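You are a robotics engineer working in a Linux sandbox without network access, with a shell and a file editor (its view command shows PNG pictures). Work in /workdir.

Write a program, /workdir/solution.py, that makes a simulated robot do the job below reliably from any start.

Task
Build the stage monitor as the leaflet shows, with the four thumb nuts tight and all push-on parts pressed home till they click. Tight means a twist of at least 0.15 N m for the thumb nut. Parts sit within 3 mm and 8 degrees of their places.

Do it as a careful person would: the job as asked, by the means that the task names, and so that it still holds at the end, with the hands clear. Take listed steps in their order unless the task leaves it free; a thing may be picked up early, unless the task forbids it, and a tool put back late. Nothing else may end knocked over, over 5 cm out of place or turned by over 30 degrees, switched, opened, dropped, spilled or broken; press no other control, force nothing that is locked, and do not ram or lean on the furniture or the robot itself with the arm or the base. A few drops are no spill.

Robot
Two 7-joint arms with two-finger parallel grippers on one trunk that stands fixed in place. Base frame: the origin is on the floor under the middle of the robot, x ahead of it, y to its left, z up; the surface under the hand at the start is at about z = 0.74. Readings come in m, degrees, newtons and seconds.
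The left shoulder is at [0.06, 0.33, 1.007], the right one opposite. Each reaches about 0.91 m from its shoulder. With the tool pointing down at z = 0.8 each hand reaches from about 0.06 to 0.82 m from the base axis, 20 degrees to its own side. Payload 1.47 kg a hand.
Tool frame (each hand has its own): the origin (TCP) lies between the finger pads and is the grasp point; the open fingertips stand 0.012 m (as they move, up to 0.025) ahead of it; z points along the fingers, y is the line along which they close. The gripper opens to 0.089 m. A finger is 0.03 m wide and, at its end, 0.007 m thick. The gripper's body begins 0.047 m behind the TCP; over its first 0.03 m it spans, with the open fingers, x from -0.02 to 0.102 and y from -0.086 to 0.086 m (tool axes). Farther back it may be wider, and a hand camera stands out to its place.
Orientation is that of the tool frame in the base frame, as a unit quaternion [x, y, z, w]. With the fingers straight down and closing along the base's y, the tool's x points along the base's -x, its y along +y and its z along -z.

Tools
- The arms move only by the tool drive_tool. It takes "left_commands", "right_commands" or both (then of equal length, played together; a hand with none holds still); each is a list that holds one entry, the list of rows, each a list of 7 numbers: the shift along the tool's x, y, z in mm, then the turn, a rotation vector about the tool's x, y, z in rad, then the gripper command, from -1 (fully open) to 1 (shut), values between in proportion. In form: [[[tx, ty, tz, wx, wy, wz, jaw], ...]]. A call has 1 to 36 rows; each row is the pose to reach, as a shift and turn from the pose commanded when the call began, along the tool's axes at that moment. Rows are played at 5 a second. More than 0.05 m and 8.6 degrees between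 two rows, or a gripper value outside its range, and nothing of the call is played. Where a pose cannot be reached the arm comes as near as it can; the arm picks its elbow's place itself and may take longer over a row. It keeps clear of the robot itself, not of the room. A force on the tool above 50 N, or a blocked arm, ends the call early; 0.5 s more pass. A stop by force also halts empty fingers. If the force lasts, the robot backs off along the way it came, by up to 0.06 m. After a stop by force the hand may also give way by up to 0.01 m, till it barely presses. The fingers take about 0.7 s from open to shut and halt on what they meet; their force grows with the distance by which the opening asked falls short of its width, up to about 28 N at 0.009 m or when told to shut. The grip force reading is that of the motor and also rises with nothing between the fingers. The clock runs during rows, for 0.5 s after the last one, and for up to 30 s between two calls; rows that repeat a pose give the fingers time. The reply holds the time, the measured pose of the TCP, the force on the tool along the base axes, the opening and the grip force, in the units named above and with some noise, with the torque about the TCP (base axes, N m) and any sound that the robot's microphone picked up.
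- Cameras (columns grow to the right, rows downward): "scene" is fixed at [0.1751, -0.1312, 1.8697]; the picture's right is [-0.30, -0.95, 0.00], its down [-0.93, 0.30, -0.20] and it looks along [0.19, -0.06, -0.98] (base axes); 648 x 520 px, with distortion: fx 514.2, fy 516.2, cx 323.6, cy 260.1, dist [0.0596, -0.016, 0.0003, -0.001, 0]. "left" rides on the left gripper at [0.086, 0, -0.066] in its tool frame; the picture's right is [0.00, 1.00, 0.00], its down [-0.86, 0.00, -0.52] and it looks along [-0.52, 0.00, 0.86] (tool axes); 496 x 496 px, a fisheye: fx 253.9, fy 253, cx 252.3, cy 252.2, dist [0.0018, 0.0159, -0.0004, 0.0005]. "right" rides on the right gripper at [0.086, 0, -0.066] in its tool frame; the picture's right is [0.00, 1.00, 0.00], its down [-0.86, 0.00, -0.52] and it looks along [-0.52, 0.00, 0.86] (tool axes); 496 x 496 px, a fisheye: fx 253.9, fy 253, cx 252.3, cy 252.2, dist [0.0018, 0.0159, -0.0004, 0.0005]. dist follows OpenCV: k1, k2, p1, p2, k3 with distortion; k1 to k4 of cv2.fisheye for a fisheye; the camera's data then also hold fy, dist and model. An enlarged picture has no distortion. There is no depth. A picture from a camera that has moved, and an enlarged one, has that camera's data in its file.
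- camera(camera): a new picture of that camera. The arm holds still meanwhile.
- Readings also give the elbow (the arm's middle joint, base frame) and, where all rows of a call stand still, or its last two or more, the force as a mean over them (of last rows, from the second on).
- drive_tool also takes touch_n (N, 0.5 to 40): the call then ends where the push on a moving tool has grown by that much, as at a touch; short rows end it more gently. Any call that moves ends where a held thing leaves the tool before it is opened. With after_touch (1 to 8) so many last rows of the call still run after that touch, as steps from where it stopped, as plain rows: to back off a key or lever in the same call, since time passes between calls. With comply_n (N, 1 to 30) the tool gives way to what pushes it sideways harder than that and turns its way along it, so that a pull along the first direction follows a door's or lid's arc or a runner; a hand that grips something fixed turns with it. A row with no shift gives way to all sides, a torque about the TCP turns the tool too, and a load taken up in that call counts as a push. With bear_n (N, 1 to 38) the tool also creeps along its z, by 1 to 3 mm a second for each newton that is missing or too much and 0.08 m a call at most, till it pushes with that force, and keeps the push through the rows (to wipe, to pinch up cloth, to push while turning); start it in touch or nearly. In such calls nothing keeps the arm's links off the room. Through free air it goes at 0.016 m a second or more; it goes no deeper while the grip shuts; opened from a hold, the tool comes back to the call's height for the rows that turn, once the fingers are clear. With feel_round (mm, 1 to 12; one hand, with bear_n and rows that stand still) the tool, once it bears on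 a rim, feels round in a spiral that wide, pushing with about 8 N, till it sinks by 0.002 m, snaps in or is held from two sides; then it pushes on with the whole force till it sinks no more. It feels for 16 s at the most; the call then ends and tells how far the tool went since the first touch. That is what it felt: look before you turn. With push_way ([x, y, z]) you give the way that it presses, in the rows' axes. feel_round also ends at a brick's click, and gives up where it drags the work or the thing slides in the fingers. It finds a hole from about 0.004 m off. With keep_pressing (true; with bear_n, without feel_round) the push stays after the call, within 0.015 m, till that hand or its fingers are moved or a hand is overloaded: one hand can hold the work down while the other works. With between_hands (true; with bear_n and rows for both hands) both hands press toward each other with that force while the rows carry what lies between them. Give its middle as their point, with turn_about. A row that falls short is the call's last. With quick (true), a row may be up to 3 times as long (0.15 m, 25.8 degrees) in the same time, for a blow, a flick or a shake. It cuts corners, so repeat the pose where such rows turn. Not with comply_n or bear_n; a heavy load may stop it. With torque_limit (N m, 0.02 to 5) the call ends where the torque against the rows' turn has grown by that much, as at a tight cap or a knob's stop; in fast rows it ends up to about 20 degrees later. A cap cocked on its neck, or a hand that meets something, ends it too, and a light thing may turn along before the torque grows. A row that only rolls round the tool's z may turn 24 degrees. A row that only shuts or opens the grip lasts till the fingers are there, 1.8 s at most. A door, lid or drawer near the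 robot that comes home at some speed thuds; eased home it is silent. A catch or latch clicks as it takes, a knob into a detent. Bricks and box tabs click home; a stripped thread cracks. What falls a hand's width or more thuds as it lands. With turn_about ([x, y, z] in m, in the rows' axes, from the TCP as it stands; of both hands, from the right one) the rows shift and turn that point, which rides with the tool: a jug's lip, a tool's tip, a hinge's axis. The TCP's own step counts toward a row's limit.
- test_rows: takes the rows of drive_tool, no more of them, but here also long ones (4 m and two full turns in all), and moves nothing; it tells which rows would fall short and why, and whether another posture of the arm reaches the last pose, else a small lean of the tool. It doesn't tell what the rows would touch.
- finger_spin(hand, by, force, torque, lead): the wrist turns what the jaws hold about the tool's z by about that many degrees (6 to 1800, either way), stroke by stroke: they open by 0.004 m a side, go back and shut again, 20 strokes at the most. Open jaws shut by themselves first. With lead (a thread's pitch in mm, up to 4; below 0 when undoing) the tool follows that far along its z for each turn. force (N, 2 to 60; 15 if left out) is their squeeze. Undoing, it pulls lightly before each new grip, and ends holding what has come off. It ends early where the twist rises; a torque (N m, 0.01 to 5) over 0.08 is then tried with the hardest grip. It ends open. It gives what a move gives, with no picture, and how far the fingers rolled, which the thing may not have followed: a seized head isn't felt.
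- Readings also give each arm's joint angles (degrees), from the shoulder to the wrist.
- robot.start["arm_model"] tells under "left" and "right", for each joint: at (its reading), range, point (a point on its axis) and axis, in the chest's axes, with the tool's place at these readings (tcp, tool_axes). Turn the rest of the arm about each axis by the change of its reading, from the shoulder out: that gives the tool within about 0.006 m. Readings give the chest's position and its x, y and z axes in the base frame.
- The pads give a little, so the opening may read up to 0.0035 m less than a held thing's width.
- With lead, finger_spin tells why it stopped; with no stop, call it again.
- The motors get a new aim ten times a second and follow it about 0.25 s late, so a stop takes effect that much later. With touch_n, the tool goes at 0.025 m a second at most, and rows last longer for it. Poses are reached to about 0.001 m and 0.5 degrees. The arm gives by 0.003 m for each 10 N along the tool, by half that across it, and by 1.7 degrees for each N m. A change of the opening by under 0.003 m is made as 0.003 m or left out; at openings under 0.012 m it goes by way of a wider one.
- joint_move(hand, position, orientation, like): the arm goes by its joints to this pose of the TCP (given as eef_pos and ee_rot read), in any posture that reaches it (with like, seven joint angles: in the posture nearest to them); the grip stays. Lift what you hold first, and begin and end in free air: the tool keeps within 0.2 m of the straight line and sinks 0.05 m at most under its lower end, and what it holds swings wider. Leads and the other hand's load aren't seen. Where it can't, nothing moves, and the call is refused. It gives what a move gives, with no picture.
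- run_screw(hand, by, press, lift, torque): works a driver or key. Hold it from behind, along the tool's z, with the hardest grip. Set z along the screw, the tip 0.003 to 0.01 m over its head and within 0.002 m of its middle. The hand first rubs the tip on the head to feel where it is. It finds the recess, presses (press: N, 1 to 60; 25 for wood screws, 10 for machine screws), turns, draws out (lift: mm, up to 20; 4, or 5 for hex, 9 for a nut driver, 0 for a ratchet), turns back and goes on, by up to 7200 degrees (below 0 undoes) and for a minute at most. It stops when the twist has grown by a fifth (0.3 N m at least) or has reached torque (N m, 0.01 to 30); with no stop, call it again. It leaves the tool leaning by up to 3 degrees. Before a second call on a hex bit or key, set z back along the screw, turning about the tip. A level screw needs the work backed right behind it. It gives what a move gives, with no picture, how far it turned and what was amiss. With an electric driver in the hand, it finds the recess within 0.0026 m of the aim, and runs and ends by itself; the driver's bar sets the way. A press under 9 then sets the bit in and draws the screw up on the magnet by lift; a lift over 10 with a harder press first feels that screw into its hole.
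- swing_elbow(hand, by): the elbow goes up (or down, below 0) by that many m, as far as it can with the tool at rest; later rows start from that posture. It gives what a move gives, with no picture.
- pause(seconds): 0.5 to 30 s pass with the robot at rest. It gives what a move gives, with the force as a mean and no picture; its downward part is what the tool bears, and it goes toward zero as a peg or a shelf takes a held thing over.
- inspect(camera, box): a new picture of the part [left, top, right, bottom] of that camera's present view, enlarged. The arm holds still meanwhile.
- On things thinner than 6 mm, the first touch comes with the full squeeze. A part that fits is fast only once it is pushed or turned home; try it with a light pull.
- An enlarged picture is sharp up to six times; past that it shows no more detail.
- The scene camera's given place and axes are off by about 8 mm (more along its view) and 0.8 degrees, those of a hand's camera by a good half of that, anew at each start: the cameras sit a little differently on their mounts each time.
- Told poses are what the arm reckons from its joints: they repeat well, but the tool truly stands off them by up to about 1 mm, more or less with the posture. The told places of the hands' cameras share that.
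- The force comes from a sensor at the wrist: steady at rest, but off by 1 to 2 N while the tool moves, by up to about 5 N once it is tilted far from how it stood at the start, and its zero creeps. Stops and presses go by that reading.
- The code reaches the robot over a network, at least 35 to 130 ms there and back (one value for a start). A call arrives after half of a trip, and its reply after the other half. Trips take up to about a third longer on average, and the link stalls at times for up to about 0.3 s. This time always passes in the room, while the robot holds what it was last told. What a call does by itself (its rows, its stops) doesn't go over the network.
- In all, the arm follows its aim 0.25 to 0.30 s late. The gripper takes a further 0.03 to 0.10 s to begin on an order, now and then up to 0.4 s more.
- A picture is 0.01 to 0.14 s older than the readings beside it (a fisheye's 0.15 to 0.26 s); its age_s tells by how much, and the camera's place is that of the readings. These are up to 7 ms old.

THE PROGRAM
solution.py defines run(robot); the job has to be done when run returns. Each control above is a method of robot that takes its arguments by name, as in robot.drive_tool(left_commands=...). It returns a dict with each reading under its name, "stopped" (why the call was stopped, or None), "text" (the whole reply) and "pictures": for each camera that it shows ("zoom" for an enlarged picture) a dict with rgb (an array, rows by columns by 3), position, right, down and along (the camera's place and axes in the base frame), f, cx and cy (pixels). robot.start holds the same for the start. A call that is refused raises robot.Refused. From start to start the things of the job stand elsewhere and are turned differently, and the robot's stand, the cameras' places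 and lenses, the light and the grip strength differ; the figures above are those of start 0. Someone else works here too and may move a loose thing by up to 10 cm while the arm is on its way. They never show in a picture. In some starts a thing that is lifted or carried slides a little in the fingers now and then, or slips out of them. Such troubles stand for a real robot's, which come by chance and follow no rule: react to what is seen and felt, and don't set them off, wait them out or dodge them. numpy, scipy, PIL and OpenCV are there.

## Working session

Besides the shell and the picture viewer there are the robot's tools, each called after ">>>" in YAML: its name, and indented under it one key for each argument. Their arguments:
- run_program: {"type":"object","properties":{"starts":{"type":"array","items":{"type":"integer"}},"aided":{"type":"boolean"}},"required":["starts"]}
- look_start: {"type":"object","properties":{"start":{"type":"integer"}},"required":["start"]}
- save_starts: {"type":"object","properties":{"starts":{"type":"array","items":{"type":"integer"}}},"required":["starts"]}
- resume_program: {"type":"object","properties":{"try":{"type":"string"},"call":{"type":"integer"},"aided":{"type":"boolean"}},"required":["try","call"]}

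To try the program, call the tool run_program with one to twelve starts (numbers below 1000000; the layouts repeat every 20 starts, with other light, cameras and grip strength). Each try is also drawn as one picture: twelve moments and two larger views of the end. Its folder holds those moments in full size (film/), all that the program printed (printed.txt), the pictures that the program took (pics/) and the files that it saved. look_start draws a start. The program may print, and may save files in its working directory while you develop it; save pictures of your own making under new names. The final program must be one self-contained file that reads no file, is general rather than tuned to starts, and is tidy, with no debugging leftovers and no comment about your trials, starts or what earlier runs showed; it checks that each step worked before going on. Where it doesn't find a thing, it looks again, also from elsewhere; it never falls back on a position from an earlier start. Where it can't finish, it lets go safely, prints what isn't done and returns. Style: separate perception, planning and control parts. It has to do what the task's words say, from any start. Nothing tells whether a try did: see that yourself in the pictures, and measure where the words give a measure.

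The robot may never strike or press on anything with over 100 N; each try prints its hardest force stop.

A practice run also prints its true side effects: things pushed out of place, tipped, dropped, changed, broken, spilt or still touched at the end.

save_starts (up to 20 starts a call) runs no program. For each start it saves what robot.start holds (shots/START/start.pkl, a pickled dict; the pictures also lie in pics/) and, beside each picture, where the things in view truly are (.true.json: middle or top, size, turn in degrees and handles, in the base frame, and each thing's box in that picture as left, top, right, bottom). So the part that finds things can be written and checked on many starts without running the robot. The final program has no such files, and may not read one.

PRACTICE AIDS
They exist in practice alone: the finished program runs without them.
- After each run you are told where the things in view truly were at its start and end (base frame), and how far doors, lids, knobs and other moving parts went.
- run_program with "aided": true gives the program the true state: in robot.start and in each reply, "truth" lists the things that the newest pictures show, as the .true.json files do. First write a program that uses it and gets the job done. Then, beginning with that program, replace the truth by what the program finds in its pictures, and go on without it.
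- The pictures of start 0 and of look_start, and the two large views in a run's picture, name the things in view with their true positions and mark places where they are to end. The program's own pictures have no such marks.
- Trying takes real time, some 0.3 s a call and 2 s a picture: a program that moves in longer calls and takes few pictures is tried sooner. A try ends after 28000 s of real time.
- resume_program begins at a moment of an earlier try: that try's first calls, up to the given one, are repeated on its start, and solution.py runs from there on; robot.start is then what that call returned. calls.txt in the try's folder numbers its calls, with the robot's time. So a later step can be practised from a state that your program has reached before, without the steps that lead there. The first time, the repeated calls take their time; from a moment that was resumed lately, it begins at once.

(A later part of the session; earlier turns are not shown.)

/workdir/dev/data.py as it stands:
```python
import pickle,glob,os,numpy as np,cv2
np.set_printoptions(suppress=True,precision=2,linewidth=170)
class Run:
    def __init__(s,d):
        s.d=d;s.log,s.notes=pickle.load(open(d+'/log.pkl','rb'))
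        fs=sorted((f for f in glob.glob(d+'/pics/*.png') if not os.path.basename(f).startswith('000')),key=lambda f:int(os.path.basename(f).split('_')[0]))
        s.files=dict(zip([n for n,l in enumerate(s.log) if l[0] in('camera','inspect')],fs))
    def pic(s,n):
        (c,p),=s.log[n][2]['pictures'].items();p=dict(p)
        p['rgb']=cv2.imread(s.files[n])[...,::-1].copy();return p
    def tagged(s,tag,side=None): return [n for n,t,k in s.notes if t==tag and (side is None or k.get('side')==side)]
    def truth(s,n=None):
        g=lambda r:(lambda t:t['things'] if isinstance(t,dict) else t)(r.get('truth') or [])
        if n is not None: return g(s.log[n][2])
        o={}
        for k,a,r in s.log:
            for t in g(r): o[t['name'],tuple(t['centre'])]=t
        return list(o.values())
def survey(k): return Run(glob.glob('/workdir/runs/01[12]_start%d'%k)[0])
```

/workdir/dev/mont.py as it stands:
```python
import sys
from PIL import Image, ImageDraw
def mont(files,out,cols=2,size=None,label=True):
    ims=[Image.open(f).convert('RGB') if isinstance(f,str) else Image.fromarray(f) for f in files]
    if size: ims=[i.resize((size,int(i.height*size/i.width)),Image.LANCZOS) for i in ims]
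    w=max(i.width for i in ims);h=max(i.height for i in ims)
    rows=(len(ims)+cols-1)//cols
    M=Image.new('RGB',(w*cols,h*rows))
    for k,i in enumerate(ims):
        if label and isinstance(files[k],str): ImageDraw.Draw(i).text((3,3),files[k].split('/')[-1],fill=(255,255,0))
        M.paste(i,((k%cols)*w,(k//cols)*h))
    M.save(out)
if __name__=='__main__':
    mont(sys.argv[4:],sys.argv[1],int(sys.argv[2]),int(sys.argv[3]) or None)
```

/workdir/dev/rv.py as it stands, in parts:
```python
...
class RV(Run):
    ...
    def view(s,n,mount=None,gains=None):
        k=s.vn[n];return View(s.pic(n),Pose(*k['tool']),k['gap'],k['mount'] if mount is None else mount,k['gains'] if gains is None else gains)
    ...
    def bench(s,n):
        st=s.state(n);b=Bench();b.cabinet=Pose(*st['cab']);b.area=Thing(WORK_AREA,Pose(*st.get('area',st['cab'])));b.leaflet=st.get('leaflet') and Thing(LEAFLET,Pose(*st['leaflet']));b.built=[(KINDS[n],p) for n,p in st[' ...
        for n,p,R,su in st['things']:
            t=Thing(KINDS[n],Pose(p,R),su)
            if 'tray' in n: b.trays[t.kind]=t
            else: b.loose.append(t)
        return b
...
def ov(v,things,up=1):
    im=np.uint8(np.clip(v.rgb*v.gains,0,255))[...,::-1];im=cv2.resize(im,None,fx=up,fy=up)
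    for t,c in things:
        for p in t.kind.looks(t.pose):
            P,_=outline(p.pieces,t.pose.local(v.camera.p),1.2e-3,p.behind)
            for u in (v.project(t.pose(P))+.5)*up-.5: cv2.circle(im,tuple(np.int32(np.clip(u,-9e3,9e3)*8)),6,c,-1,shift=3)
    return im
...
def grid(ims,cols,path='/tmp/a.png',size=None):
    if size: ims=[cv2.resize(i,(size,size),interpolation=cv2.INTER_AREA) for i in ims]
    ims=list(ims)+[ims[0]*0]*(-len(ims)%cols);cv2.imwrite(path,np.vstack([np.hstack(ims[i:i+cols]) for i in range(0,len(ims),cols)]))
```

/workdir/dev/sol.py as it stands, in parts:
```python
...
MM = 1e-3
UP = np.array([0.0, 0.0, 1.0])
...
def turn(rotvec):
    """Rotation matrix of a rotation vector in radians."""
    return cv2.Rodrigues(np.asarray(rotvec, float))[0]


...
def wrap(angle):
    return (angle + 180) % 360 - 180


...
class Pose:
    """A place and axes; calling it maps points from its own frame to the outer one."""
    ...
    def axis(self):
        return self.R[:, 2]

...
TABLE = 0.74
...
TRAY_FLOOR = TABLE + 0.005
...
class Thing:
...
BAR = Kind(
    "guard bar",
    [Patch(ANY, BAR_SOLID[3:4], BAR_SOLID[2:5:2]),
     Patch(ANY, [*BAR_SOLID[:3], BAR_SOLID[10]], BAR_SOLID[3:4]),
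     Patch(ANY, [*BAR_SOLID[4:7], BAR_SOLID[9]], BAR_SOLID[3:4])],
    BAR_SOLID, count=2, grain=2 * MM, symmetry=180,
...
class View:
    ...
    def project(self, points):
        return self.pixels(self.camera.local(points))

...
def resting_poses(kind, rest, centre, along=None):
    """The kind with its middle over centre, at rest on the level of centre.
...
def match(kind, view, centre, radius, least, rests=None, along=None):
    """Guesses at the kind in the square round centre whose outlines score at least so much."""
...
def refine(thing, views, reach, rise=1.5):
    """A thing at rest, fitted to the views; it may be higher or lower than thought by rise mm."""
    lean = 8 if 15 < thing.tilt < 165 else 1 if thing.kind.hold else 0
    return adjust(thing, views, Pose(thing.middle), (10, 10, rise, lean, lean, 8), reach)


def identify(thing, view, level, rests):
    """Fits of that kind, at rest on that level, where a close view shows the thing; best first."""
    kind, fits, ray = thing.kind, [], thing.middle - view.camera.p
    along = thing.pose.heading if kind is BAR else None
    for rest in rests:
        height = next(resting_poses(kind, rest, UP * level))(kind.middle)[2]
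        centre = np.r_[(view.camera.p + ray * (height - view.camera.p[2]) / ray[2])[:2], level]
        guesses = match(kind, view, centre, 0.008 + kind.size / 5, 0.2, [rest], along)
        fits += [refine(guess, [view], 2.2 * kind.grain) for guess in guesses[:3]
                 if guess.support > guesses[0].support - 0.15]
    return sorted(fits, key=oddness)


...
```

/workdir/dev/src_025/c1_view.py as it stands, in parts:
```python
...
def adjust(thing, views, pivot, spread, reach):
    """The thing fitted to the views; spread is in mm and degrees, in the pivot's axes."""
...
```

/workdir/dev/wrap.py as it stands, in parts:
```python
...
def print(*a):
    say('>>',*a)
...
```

View /tmp/a.png

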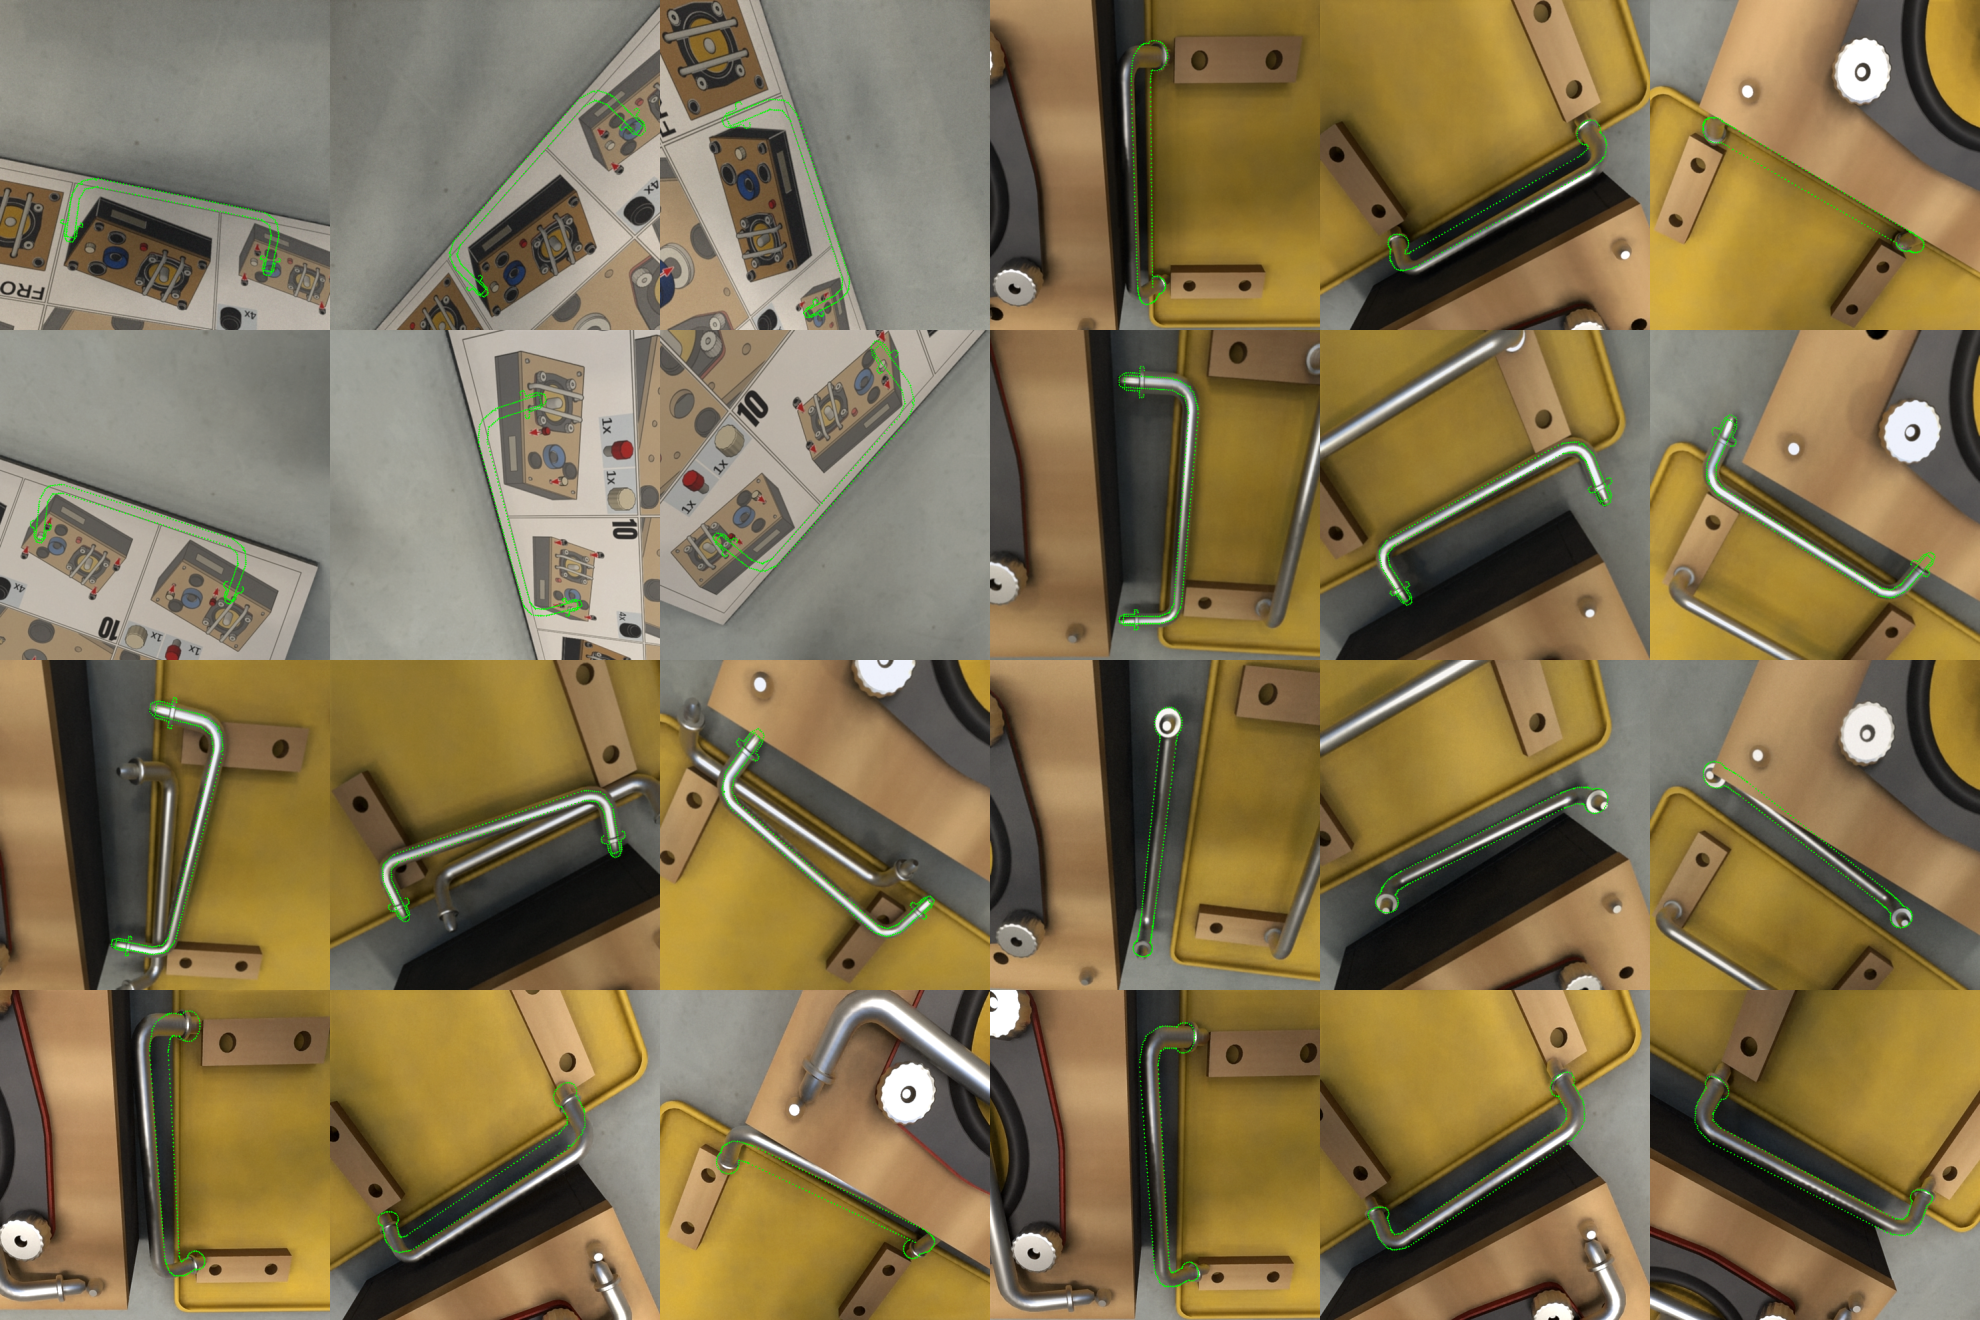

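```bash
cd /workdir; cat > /tmp/v3.py <<'E'
from rv import *
import time
ims=[]
def d(t): return '%s t%.0f s%.2f'%(np.round(t.middle*1e3),t.tilt,t.support)
for s,ns in ((218,(443,560,531)),(203,(401,415,476,575)),(207,(391,453,531)),(208,(494,508,544,578)),(215,(621,))):
    r=RV('026_start%d'%s)
    for n,t,k in r.notes:
        if t=='study' and n in ns:
            b=Thing(BAR,Pose(*k['b'][:2]),k['support']);views=[r.view(m) for m in k['views']]
            t0=time.time();fits=[]
            for piv in (0.012,0.041):
              for a in (-40,-25,-12,12,25,40):
                st=Thing(BAR,b.pose@Pose(UP*piv,turn((np.radians(a),0,0)))@Pose(-UP*piv))
                f=adjust(st,views,Pose(st.middle),(5,5,5,15,15,15),4*MM);fits.append((f.support,piv,a,f))
            fits.sort(key=lambda x:-x[0])
            print(s,n,d(b),'->',[(p,a,d(f)) for _,p,a,f in fits[:2]],'%.1fs'%(time.time()-t0))
            if fits[0][0]>0.6: 
                for v in views: ims.append(ov(v,[(fits[0][3],(0,255,0))]))
grid(ims,6,size=330)
E
cd dev; ./py /tmp/v3.py; sed -n '/^def adjust/,/^def best/p' ../src/c1_view.py
```

```text
218 443 [512. -86. 771.] t15 s0.59 -> [(0.012, 12, '[513. -88. 767.] t35 s0.53'), (0.012, 25, '[513. -88. 766.] t37 s0.51')] 1.0s
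218 531 [441.  76. 760.] t53 s0.36 -> [(0.041, -12, '[439.  78. 758.] t44 s0.39'), (0.012, -12, '[441.  76. 760.] t53 s0.38')] 1.1s
218 560 [513. -86. 772.] t15 s0.57 -> [(0.012, 12, '[513. -88. 767.] t36 s0.52'), (0.012, 25, '[513. -89. 767.] t36 s0.51')] 1.0s
203 401 [ 401. -263.  759.] t174 s0.58 -> [(0.041, -12, '[ 399. -263.  758.] t168 s0.50'), (0.041, 12, '[ 404. -264.  759.] t176 s0.45')] 1.0s
203 415 [536. -34. 760.] t95 s0.57 -> [(0.041, 12, '[535. -34. 763.] t107 s0.56'), (0.012, 12, '[536. -34. 760.] t99 s0.55')] 1.2s
203 476 [ 401. -278.  760.] t175 s0.57 -> [(0.041, -12, '[ 399. -276.  759.] t168 s0.52'), (0.041, 12, '[ 403. -278.  761.] t177 s0.47')] 0.9s
203 575 [656. -59. 762.] t21 s0.26 -> [(0.041, -12, '[657. -55. 761.] t8 s0.26'), (0.041, -40, '[660. -48. 763.] t15 s0.25')] 1.0s
207 391 [ 437. -298.  759.] t2 s0.34 -> [(0.041, -12, '[ 441. -297.  758.] t9 s0.28'), (0.041, -25, '[ 445. -297.  759.] t23 s0.22')] 0.9s
207 453 [ 577. -140.  762.] t180 s0.49 -> [(0.012, -12, '[ 577. -138.  764.] t168 s0.40'), (0.012, 12, '[ 576. -143.  765.] t167 s0.40')] 0.9s
207 531 [ 650. -117.  767.] t4 s0.19 -> [(0.012, 25, '[ 655. -116.  763.] t29 s0.16'), (0.041, 40, '[ 638. -116.  770.] t38 s0.16')] 0.9s
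208 494 [ 666. -191.  770.] t20 s0.50 -> [(0.041, -12, '[ 663. -191.  770.] t9 s0.47'), (0.012, -12, '[ 668. -191.  771.] t12 s0.47')] 1.0s
208 508 [470.  27. 765.] t36 s0.55 -> [(0.041, -12, '[470.  24. 764.] t27 s0.59'), (0.041, -25, '[469.  20. 763.] t12 s0.48')] 1.1s
208 544 [469.  27. 764.] t38 s0.57 -> [(0.041, -12, '[469.  24. 763.] t27 s0.58'), (0.041, -25, '[470.  20. 762.] t13 s0.50')] 1.1s
208 578 [470.  19. 769.] t44 s0.79 -> [(0.041, -12, '[470.  18. 768.] t41 s0.74'), (0.041, 12, '[470.  20. 769.] t60 s0.56')] 1.1s
215 621 [ 327. -340.  762.] t6 s0.43 -> [(0.012, 25, '[ 332. -340.  760.] t14 s0.40'), (0.012, 40, '[ 334. -340.  759.] t33 s0.34')] 0.9s
def adjust(thing, views, pivot, spread, reach):
    """The thing fitted to the views; spread is in mm and degrees, in the pivot's axes."""
    offset = pivot.inverse() @ thing.pose
    x, support = fit_outlines(thing.kind.looks(thing.pose), views,
                              lambda view, x: view.camera.inverse() @ pivot.nudged(x) @ offset,
                              np.r_[np.array(spread[:3]) * MM, np.radians(spread[3:])], reach)
    return Thing(thing.kind, pivot.nudged(x) @ offset, min(support.mean(), support[-1]))


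def best(things):
```

```bash
cd /workdir; grep -a '^# ' runs/026_start215/log.txt | awk '/==== guard bar/{f=1} f' | grep -a 'admit\|study\|====\|>>\|PICK\|DROP' | cut -c1-170; sed -n '/^def fit_outlines/,/^def adjust/p' src/c1_view.py
```

```text
# ==== guard bar (0, 39, -11) call 405 t 1145
# PICK l [452 -89 771] t0 c2.4(g1.2 p0.0 u1.1) gap20 h176/-179 t12/12 lift1.9
# DROPPED guard bar [450 -132 872] t0 s1.00 row 3 y 199 gap 0.0
# >> guard bar: dropped on purpose
# ==== guard bar (0, 39, -11) call 423 t 1176
# admit guard bar [455 -48 771] t0 s0.78
# admit guard bar [455 -48 771] t0 s0.81
# admit guard bar [409 -154 763] t0 s0.60
# PICK l [456 -48 771] t0 c2.5(g1.2 p0.1 u1.1) gap20 h-4/1 t12/12 lift1.9
# DROPPED guard bar [441 -216 902] t1 s1.00 row 11 y 108 gap 0.0
# >> guard bar: dropped on purpose
# ==== guard bar (0, 39, -11) call 476 t 1300
# study guard bar [436 -203 851] t70 s0.66 [506, 510, 514] -> guard bar [436 -203 850] t76 s0.72 | ['guard bar [436 -204 857] t76 s0.51'] 19.0s
# admit guard bar [436 -203 850] t76 s0.72
# PICK l [436 -203 850] t76 c0.0(g1.5 p5.7 u0.0) gap20 h-5/0 t0/45 lift0.0
# ==== guard bar (0, 85, -11) call 574 t 1518
# >> guard bar: no hand can get a grip on it
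# ==== guard bar (0, 85, -11) call 574 t 1518
# study guard bar [329 -341 763] t180 s0.75 [607, 617, 621] -> guard bar [327 -340 762] t6 s0.43 | ['guard bar [324 -324 785] t7 s0.42'] 18.2s
# admit guard bar [690 -408 746] t93 s0.58
# >> guard bar: no hand can get a grip on it
# ==== guard bar (0, 85, -11) call 639 t 1682
# admit guard bar [743 -220 746] t94 s0.52
# >> guard bar: no hand can get a grip on it
# ==== guard bar (0, 85, -11) call 667 t 1760
# admit guard bar [731 -243 757] t128 s0.59
# >> guard bar: no hand can get a grip on it
# ==== guard bar (0, 85, -11) call 693 t 1860
# >> guard bar: out of time
# ==== guard bar (0, 85, -11) call 696 t 1867
# >> guard bar: it is nowhere to be seen
# ==== guard bar (0, 85, -11) call 696 t 1867
# >> guard bar: it is nowhere to be seen
# ==== guard bar (0, 85, -11) call 696 t 1867
# >> guard bar: it is nowhere to be seen
# ==== guard bar (0, 85, -11) call 696 t 1867
# >> guard bar: it is nowhere to be seen
# ==== guard bar (0, 85, -11) call 696 t 1867
# >> guard bar: it is nowhere to be seen
# >> Not done: the port tube at (-62, -82) mm on the cabinet is not fitted.
# >> Not done: the port tube at (62, -82) mm on the cabinet is not fitted.
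# >> Not done: the tweeter at (0, -60) mm on the cabinet is not fitted.
# >> Not done: the horn at (0, -60) mm on the cabinet is not fitted.
# >> Not done: the guard bar at (0, 85) mm on the cabinet is not fitted.
# >> Not done: the fuse at (-66, -14) mm on the cabinet is not fitted.
# >> Not done: the level knob at (0, -124) mm on the cabinet is not fitted.
# >> Not done: the bumper at (-79, -134) mm on the cabinet is not fitted.
# >> Not done: the bumper at (79, -134) mm on the cabinet is not fitted.
# >> Not done: the bumper at (79, 134) mm on the cabinet is not fitted.
# >> Not done: the bumper at (-79, 134) mm on the cabinet is not fitted.
def fit_outlines(patches, views, place, spread, reach):
    """Finds the x for which place(view, x), a pose in the camera's frame, fits all views.

    spread holds how far each entry of x may be from 0. Gives x and, for each view, the
    share of the visible outline that lies on an edge.
    """
    spread = np.array(spread, float)
    x, moves = np.zeros(len(spread)), np.diag(spread)[spread > 0]
    reaches = [reach]
    while reaches[-1] > 1.3 * MM or len(reaches) < 3:
        reaches.append(max(reaches[-1] * 0.6, 1.2 * MM))
    for reach in reaches:
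        edges = [Edges(view, patches, place(view, x), reach) for view in views]

        def misses(x):
            return np.concatenate([e.misses(place(e.view, x)) for e in edges])

        miss = misses(x)
        J = np.transpose([(misses(x + move * 1e-3) - miss) * 1e3 for move in moves])
        so_far, step = x[spread > 0] / spread[spread > 0], np.zeros(len(moves))
        for scale in reach * np.array([1, 0.5, 0.3, 0.2, 0.2]):
            weights = (miss < 0.5) / (1 + ((miss + J @ step) / scale) ** 2) ** 2 / (5 * scale) ** 2
            step = -np.linalg.solve(J.T * weights @ J + np.eye(len(moves)),
                                    J.T * weights @ miss + so_far)
        x = x + step @ moves
    return x, np.array([e.support(place(e.view, x)) for e in edges])


def adjust(thing, views, pivot, spread, reach):
```

```bash
cd /workdir; cat dev/ed.py; grep -n "def look_round" -A22 src/e_hand.py; cat > /tmp/v4.py <<'E'
from rv import *
r=RV('026_start215')
b=r.bench(600)
print(b.cabinet.p,b.cabinet.heading)
tr=[(n,x) for n,x in enumerate(r.log) if isinstance(x[2],dict) and 'truth' in x[2]]
last=None
for n,x in tr:
    for t in x[2]['truth'] or []:
        if 'bar' in t.get('name','') and n>420 and str(t)!=last and t.get('middle',t.get('top'))[2]<0.8:
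            last=str(t); 
            if n%7==0: print(n,t)
E
cd dev; ./py /tmp/v4.py | cut -c1-300 | head -20
```

```text
def sub(f,a,b):
    f='/workdir/src/'+f;s=open(f).read();assert s.count(a)==1,(f,a,s.count(a));open(f,'w').write(s.replace(a,b))
def between(f,a,b,new):
    """replace from marker a up to (not including) marker b; b=None: to the end"""
    f='/workdir/src/'+f;s=open(f).read();assert s.count(a)==1,(f,a,s.count(a));i=s.index(a);j=len(s) if b is None else s.index(b,i+1)
    open(f,'w').write(s[:i]+new+s[j:])
203:    def look_round(self, target):
204-        """Yields a camera after each of several close looks at the target from different sides."""
205-        return filter(None, (self.look_at(target, heading, max(target[2] + 0.15, 0.955))
206-                             for heading in (180, 60, -60, 120, -120, 0)))
207-
208-
[ 0.43 -0.3   0.84] 0.036045346697967Traceback (most recent call last):
  File "/tmp/v4.py", line 9, in <module>
    if 'bar' in t.get('name','') and n>420 and str(t)!=last and t.get('middle',t.get('top'))[2]<0.8:
                                                                ~~~~~~~~~~~~~~~~~~~~~~~~~~~~^^^
TypeError: 'NoneType' object is not subscriptable
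```

```bash
cd /workdir/dev; cat > /tmp/v4.py <<'E'
from rv import *
r=RV('026_start215')
tr=[(n,x) for n,x in enumerate(r.log) if isinstance(x[2],dict) and 'truth' in x[2]]
seen=set()
for n,x in tr:
    for t in x[2]['truth'] or []:
        if 'bar' in t.get('name','') and n>420:
            k=str({a:b for a,b in t.items() if a!='box'})
            if k not in seen and len(seen)<8: seen.add(k);print(n,k)
ims=[]
for n in sorted(r.vn):
    if 423<n<450 or 574<n<600:
        v=r.view(n)
        p=v.project(np.array([[.433,-.123,.756]]))[0]
        if (p>40).all() and (p<len(v.rgb)-40).all(): ims.append(ov(v,[]));cv2.putText(ims[-1],str(n),(10,40),0,1.4,(0,0,255),2)
grid(ims[:12],4,size=480)
E
./py /tmp/v4.py | cut -c1-300 | head -20
```

```text
421 {'name': 'guard bar', 'centre': [0.456, -0.047, 0.771], 'size': [0.014, 0.158, 0.046], 'yaw': -94.0, 'tilt': 0, 'foot_top_z': [0.748, 0.794]}
421 {'name': 'guard bar', 'centre': [0.433, -0.124, 0.756], 'size': [0.014, 0.158, 0.046], 'yaw': 86.0, 'tilt': 121, 'foot_top_z': [0.738, 0.774]}
472 {'name': 'guard bar', 'centre': [0.456, -0.047, 0.771], 'size': [0.014, 0.158, 0.046], 'yaw': -95.0, 'tilt': 0, 'foot_top_z': [0.748, 0.794]}
473 {'name': 'guard bar', 'centre': [0.437, -0.203, 0.849], 'size': [0.014, 0.158, 0.046], 'yaw': -95.0, 'tilt': 77, 'foot_top_z': [0.838, 0.861]}
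526 {'name': 'guard bar', 'centre': [0.436, -0.204, 0.851], 'size': [0.014, 0.158, 0.046], 'yaw': -94.0, 'tilt': 83, 'foot_top_z': [0.841, 0.861]}
527 {'name': 'guard bar', 'centre': [0.388, -0.005, 0.948], 'size': [0.014, 0.158, 0.046], 'yaw': -90.0, 'tilt': 38, 'foot_top_z': [0.926, 0.971]}
531 {'name': 'guard bar', 'centre': [0.388, -0.005, 0.948], 'size': [0.014, 0.158, 0.046], 'yaw': -89.0, 'tilt': 36, 'foot_top_z': [0.924, 0.971]}
532 {'name': 'guard bar', 'centre': [0.39, -0.005, 0.95], 'size': [0.014, 0.158, 0.046], 'yaw': -89.0, 'tilt': 35, 'foot_top_z': [0.926, 0.974]}
```

View /tmp/a.png

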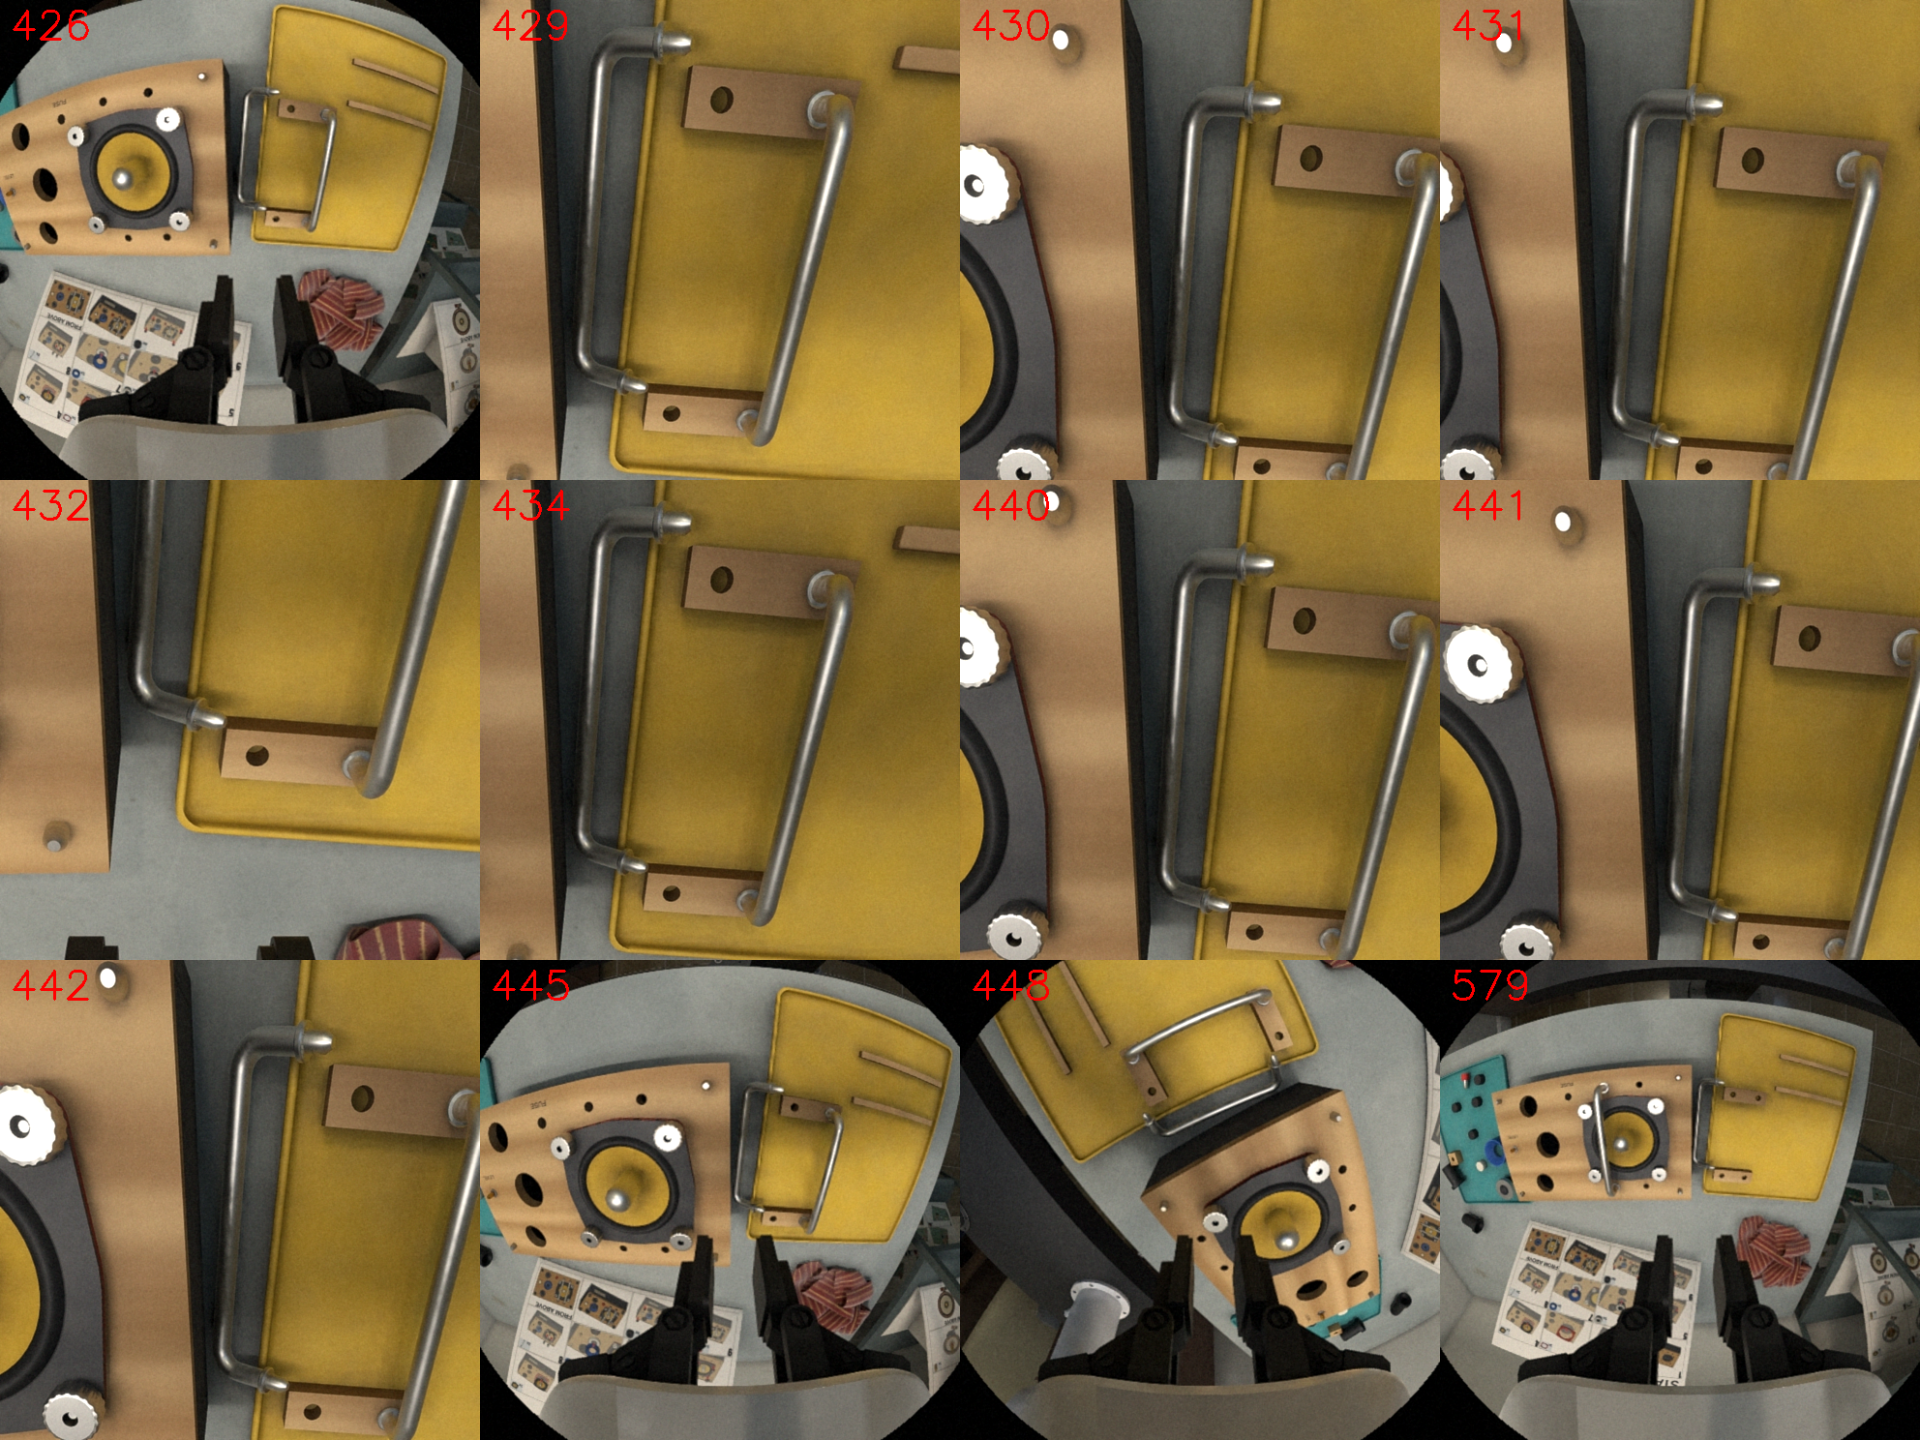

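```bash
cd /workdir/dev; sed -n '/^class Edges/,/^def fit_outlines/p' ../src/c1_view.py; cat > /tmp/v5.py <<'E'
from rv import *
import time
def d(t): return '%s t%.0f h%.0f s%.2f'%(np.round(t.middle*1e3),t.tilt,t.pose.heading,t.support)
r=RV('026_start215');b=r.bench(430)
true=[p for p in resting_poses(BAR,(121,0),np.array([.433,-.124,TABLE]),-4) if p.axis[1]<0]
true=Thing(BAR,min(true,key=lambda p:abs(wrap(2*(p.heading+4)))));print(d(true))
for n in (429,430,432,434,440,442):
    v=r.view(n)
    out=[]
    for name,pa in (('lying',BAR.lying),('patches',BAR.patches),('gleam',BAR.lying[:1])):
        K=replace(BAR,patches=pa,lying=())
        out.append(name+' '+d(refine(Thing(K,true.pose),[v],4*MM)))
    print(n,out)
    print('   identify',[d(f) for f in identify(true,v,TABLE,[*BAR.rests,*BAR.tumbles])[:2]])
for n in (426,445,448,579):
    v=r.view(n)
    g=match(BAR,v,np.array([.433,-.124,TRAY_FLOOR]),0.125,0.2,[*BAR.rests,*BAR.tumbles])
    print(n,[d(x) for x in g[:6]])
E
./py /tmp/v5.py; grep -a '^# ' ../runs/026_start215/log.txt | awk '/call 423/{f=1} f' | head -40 | cut -c1-220
```

```text
class Edges:
    """The edges that a view shows near the outlines of patches that stand at a given pose."""

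    def __init__(self, view, patches, seen, reach):
        self.view = view
        found = [self.search(patch, seen, reach) for patch in patches
                 if patch.shows_to(seen.inverse().p)]
        self.points, self.normals, self.levels, self.found = map(np.concatenate, zip(*found))
        self.weights = np.concatenate([np.full(len(f[0]), 1 / (len(f[0]) + 30)) for f in found])

    def search(self, patch, seen, reach):
        view = self.view
        points, outward = outline(patch.pieces, seen.inverse().p, 1.2 * MM, patch.behind)
        here, outward = seen(points), outward @ seen.R.T
        pixels = view.pixels(here)
        across = (view.pixels(here + outward * 1e-4) - pixels) / 1e-4
        keep = view.frames(pixels) & view.unhidden(here)
        points, pixels, across = points[keep], pixels[keep], across[keep]
        if not len(points):
            return points, pixels, np.zeros(0), np.zeros(0, bool)
        along = view.pixels(here[keep] + np.cross(unit(here), outward)[keep] * 1e-4) - pixels
        normals = unit(along) @ [[0, -1], [1, 0]]
        normals /= (normals * across).sum(1)[:, None]
        pixel = 1 / np.median(np.linalg.norm(across, axis=1))
        step = max(0.6 * pixel, reach / 16)
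        reach = max(reach, 2.5 * pixel, 1.2 * MM * patch.slack)
        offsets = np.arange(-reach - 3 * step, reach + 3.5 * step, step)
        probes = pixels[:, None] + offsets[:, None] * across[:, None]
        rgb = sum(view.colours(probes + k * unit(along)[:, None]) for k in (-1.5, 0, 1.5)) / 3
        rgb = ndimage.gaussian_filter1d(rgb, 1.3, axis=1, mode="nearest")
        drop = -np.gradient(patch.tone.measure(rgb), axis=1) * 4
        if not patch.tone.signed:
            drop = np.linalg.norm(drop, axis=-1)
        inner = drop[:, 1:-1]
        peaks = (inner >= drop[:, :-2]) & (inner > drop[:, 2:]) & (inner > 0.06)
        peaks &= view.frames(probes[:, 1:-1])
        merit = peaks * inner / (1 + (offsets[1:-1] / reach) ** 2 * 2)
        best, rows = merit.argmax(1) + 1, np.arange(len(points))
        before, top, after = (drop[rows, best + k] for k in (-1, 0, 1))
        shift = 0.5 * (before - after) / np.minimum(before - 2 * top + after, -1e-9)
        levels = (pixels * normals).sum(1) + offsets[best] + np.clip(shift, -1, 1) * step
        return points, normals / patch.slack, levels / patch.slack, peaks.any(1)

    def misses(self, seen):
        """How far each outline point lies outside its edge; a miss of 1 m where it has none."""
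        pixels = self.view.pixels(seen(self.points))
        return np.where(self.found, (pixels * self.normals).sum(1) - self.levels, 1.0)

    def support(self, seen):
        """The share of the visible outline that lies on an edge; small patches count more."""
        pixel = np.linalg.norm(seen(self.points), axis=1) / self.view.focal[0]
        tolerance = 0.7 * np.maximum(pixel, MM)
        return (abs(self.misses(seen)) < tolerance) @ self.weights / max(self.weights.sum(), 0.3)


def fit_outlines(patches, views, place, spread, reach):
[ 433. -124.  754.] t121 h-3 s1.00
429 ['lying [ 432. -125.  754.] t120 h-4 s0.48', 'patches [ 432. -124.  754.] t122 h-5 s0.86', 'gleam [ 433. -124.  754.] t120 h-3 s0.26']
   identify ['[ 432. -124.  756.] t131 h-4 s0.49', '[ 433. -124.  751.] t111 h-4 s0.40']
430 ['lying [ 432. -125.  754.] t119 h-4 s0.48', 'patches [ 432. -124.  754.] t122 h-5 s0.83', 'gleam [ 433. -124.  754.] t120 h-3 s0.25']
   identify ['[ 430. -123.  751.] t71 h-4 s0.43', '[ 431. -124.  757.] t130 h-4 s0.45']
432 ['lying [ 432. -126.  754.] t120 h-4 s0.45', 'patches [ 432. -124.  754.] t122 h-5 s0.95', 'gleam [ 433. -125.  754.] t121 h-2 s0.23']
   identify []
434 ['lying [ 432. -125.  754.] t119 h-4 s0.46', 'patches [ 432. -124.  754.] t122 h-5 s0.84', 'gleam [ 433. -124.  754.] t120 h-3 s0.24']
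   identify ['[ 431. -122.  751.] t71 h-3 s0.39', '[ 431. -124.  756.] t131 h-4 s0.42']
440 ['lying [ 432. -125.  754.] t119 h-5 s0.45', 'patches [ 432. -124.  754.] t123 h-5 s0.83', 'gleam [ 433. -124.  754.] t120 h-3 s0.25']
   identify ['[ 432. -124.  756.] t130 h-4 s0.48', '[ 431. -123.  751.] t71 h-3 s0.39']
442 ['lying [ 432. -125.  754.] t120 h-4 s0.45', 'patches [ 432. -124.  754.] t122 h-5 s0.86', 'gleam [ 433. -124.  754.] t120 h-3 s0.25']
   identify ['[ 431. -124.  757.] t130 h-4 s0.46', '[ 431. -123.  751.] t71 h-3 s0.41']
426 ['[461. -56. 751.] t94 h175 s0.60', '[461. -56. 756.] t70 h175 s0.59', '[459. -56. 756.] t110 h175 s0.57', '[457. -52. 762.] t130 h175 s0.57', '[471. -54. 762.] t130 h175 s0.55', '[467. -28. 762.] t130 h-3 s0.53']
445 ['[465. -46. 762.] t130 h175 s0.58', '[463. -52. 756.] t70 h175 s0.55', '[465. -50. 751.] t94 h175 s0.54', '[473. -50. 756.] t110 h175 s0.53', '[479. -52. 751.] t94 h175 s0.53', '[459. -50. 756.] t110 h175 s0.53']
448 ['[459. -60. 756.] t110 h175 s0.63', '[457. -58. 762.] t130 h175 s0.60', '[455. -60. 756.] t70 h175 s0.59', '[ 431. -122.  756.] t110 h-3 s0.58', '[463. -62. 751.] t94 h175 s0.58', '[459. -32. 762.] t130 h-3 s0.57']
579 ['[ 429. -126.  762.] t130 h-3 s0.52', '[ 433. -124.  756.] t110 h-3 s0.51', '[ 431. -124.  756.] t70 h-3 s0.49', '[ 431. -122.  751.] t94 h-3 s0.46', '[ 427. -156.  756.] t110 h178 s0.44', '[ 425. -152.  762.] t130 h175 s0.43']
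# ==== guard bar (0, 39, -11) call 423 t 1176
# admit guard bar [455 -48 771] t0 s0.78
# admit guard bar [455 -48 771] t0 s0.81
# admit guard bar [409 -154 763] t0 s0.60
# search [0.45 -0.13 0.74] 67s missing [] weak ['guard bar [409 -154 763] t0 s0.60']
# PICK l [456 -48 771] t0 c2.5(g1.2 p0.1 u1.1) gap20 h-4/1 t12/12 lift1.9
# sight guard bar [465] s0.75 [-0.2 0.3 -0.1] [-0.1 -0.0 -0.1] at [455.7 -47.5 770.8] t0
# sight guard bar [465, 470] s0.80 [0.2 0.0 0.3] [-0.1 0.0 0.0] at [455.9 -47.5 771.1] t0
#    feel 5 short 0.0 side [0.2 0.4] 
# DROPPED guard bar [441 -216 902] t1 s1.00 row 11 y 108 gap 0.0
# >> guard bar: dropped on purpose
# LETGO guard bar [441 -216 902] t1 s1.00 above aim 49.8
# ==== guard bar (0, 39, -11) call 476 t 1300
# study guard bar [436 -203 851] t70 s0.66 [506, 510, 514] -> guard bar [436 -203 850] t76 s0.72 | ['guard bar [436 -204 857] t76 s0.51'] 19.0s
# admit guard bar [436 -203 850] t76 s0.72
# search [0.44 -0.22 0.84] 89s missing [] weak ['guard bar [409 -154 763] t0 s0.60']
# PICK l [436 -203 850] t76 c0.0(g1.5 p5.7 u0.0) gap20 h-5/0 t0/45 lift0.0
# sight guard bar [519] s0.62 [0.1 -1.3 0.0] [0.6 1.5 0.7] at [436.1 -204.7 849.7] t77
# sight guard bar [519, 524] s0.67 [0.0 0.1 0.2] [0.7 -0.3 -0.2] at [436.1 -204.5 849.9] t77
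#    feel 5 short 1.1 side [0.6 0.0] 
# sight_load guard bar [530] s0.77 [-1.0 0.4 -0.1] [1.9 0.6 -0.2] at [386.6 -6.7 947.8] t34
# hand_over guard bar [537] s0.74 [-1.1 -1.2 -0.1] [-0.9 -0.4 -0.5] at [390.1 -7.2 949.7] t32
#    feel 5 short 0.3 side [0.1 -0.2] 
# hand_over guard bar [537, 541] s0.71 [-0.4 -0.5 0.4] [-1.8 0.1 -0.0] at [390.5 -6.4 949.7] t33
#    feel 5 short 0.4 side [0.3 -0.2] 
# fit cabinet [552] s0.97 [-0.3 -0.2 -0.1] [0.0 0.0 0.0] at [435.8 -302.7 798.4] t0
# fit cabinet [552] s0.97 [-0.3 -0.2 -0.1] [0.0 0.0 0.0] at [435.8 -302.7 798.4] t0
# fit cabinet [552] s0.97 [-0.0 -0.0 -0.0] [0.0 0.0 -0.0] at [435.8 -302.8 798.4] t0
# sight_load guard bar [553] s0.82 [0.5 0.0 -0.1] [-0.0 0.1 -0.2] at [435.8 -264.1 868.8] t0
#    feel 4 short 9.8 side [-0.7 -0.4] T
# LETGO guard bar [432 -262 852] t0 s1.00 above aim 0.5
# fit cabinet [563] s0.16 [-1.3 0.4 -0.0] [0.0 0.0 -0.0] at [434.5 -302.3 798.5] t0
# fit cabinet [563] s0.98 [-3.4 1.8 -0.3] [0.0 0.0 -0.8] at [431.8 -300.9 798.2] t0
# fit cabinet [563] s0.98 [-0.0 -0.0 -0.0] [0.0 0.0 0.0] at [431.8 -300.9 798.2] t0
# seated guard bar 564 True s0.89 [-0.2 -0.2 2.2] t0.2
#    feel 4 short 6.4 side [0.2 0.0] T
# gauge 1.4 clicks 0
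#    feel 4 short 5.3 side [0.0 0.1] T
# gauge 0.3 clicks 1
# fit cabinet [573] s0.97 [0.2 0.2 -0.3] [0.0 0.0 -0.0] at [432.0 -300.7 798.2] t0
```

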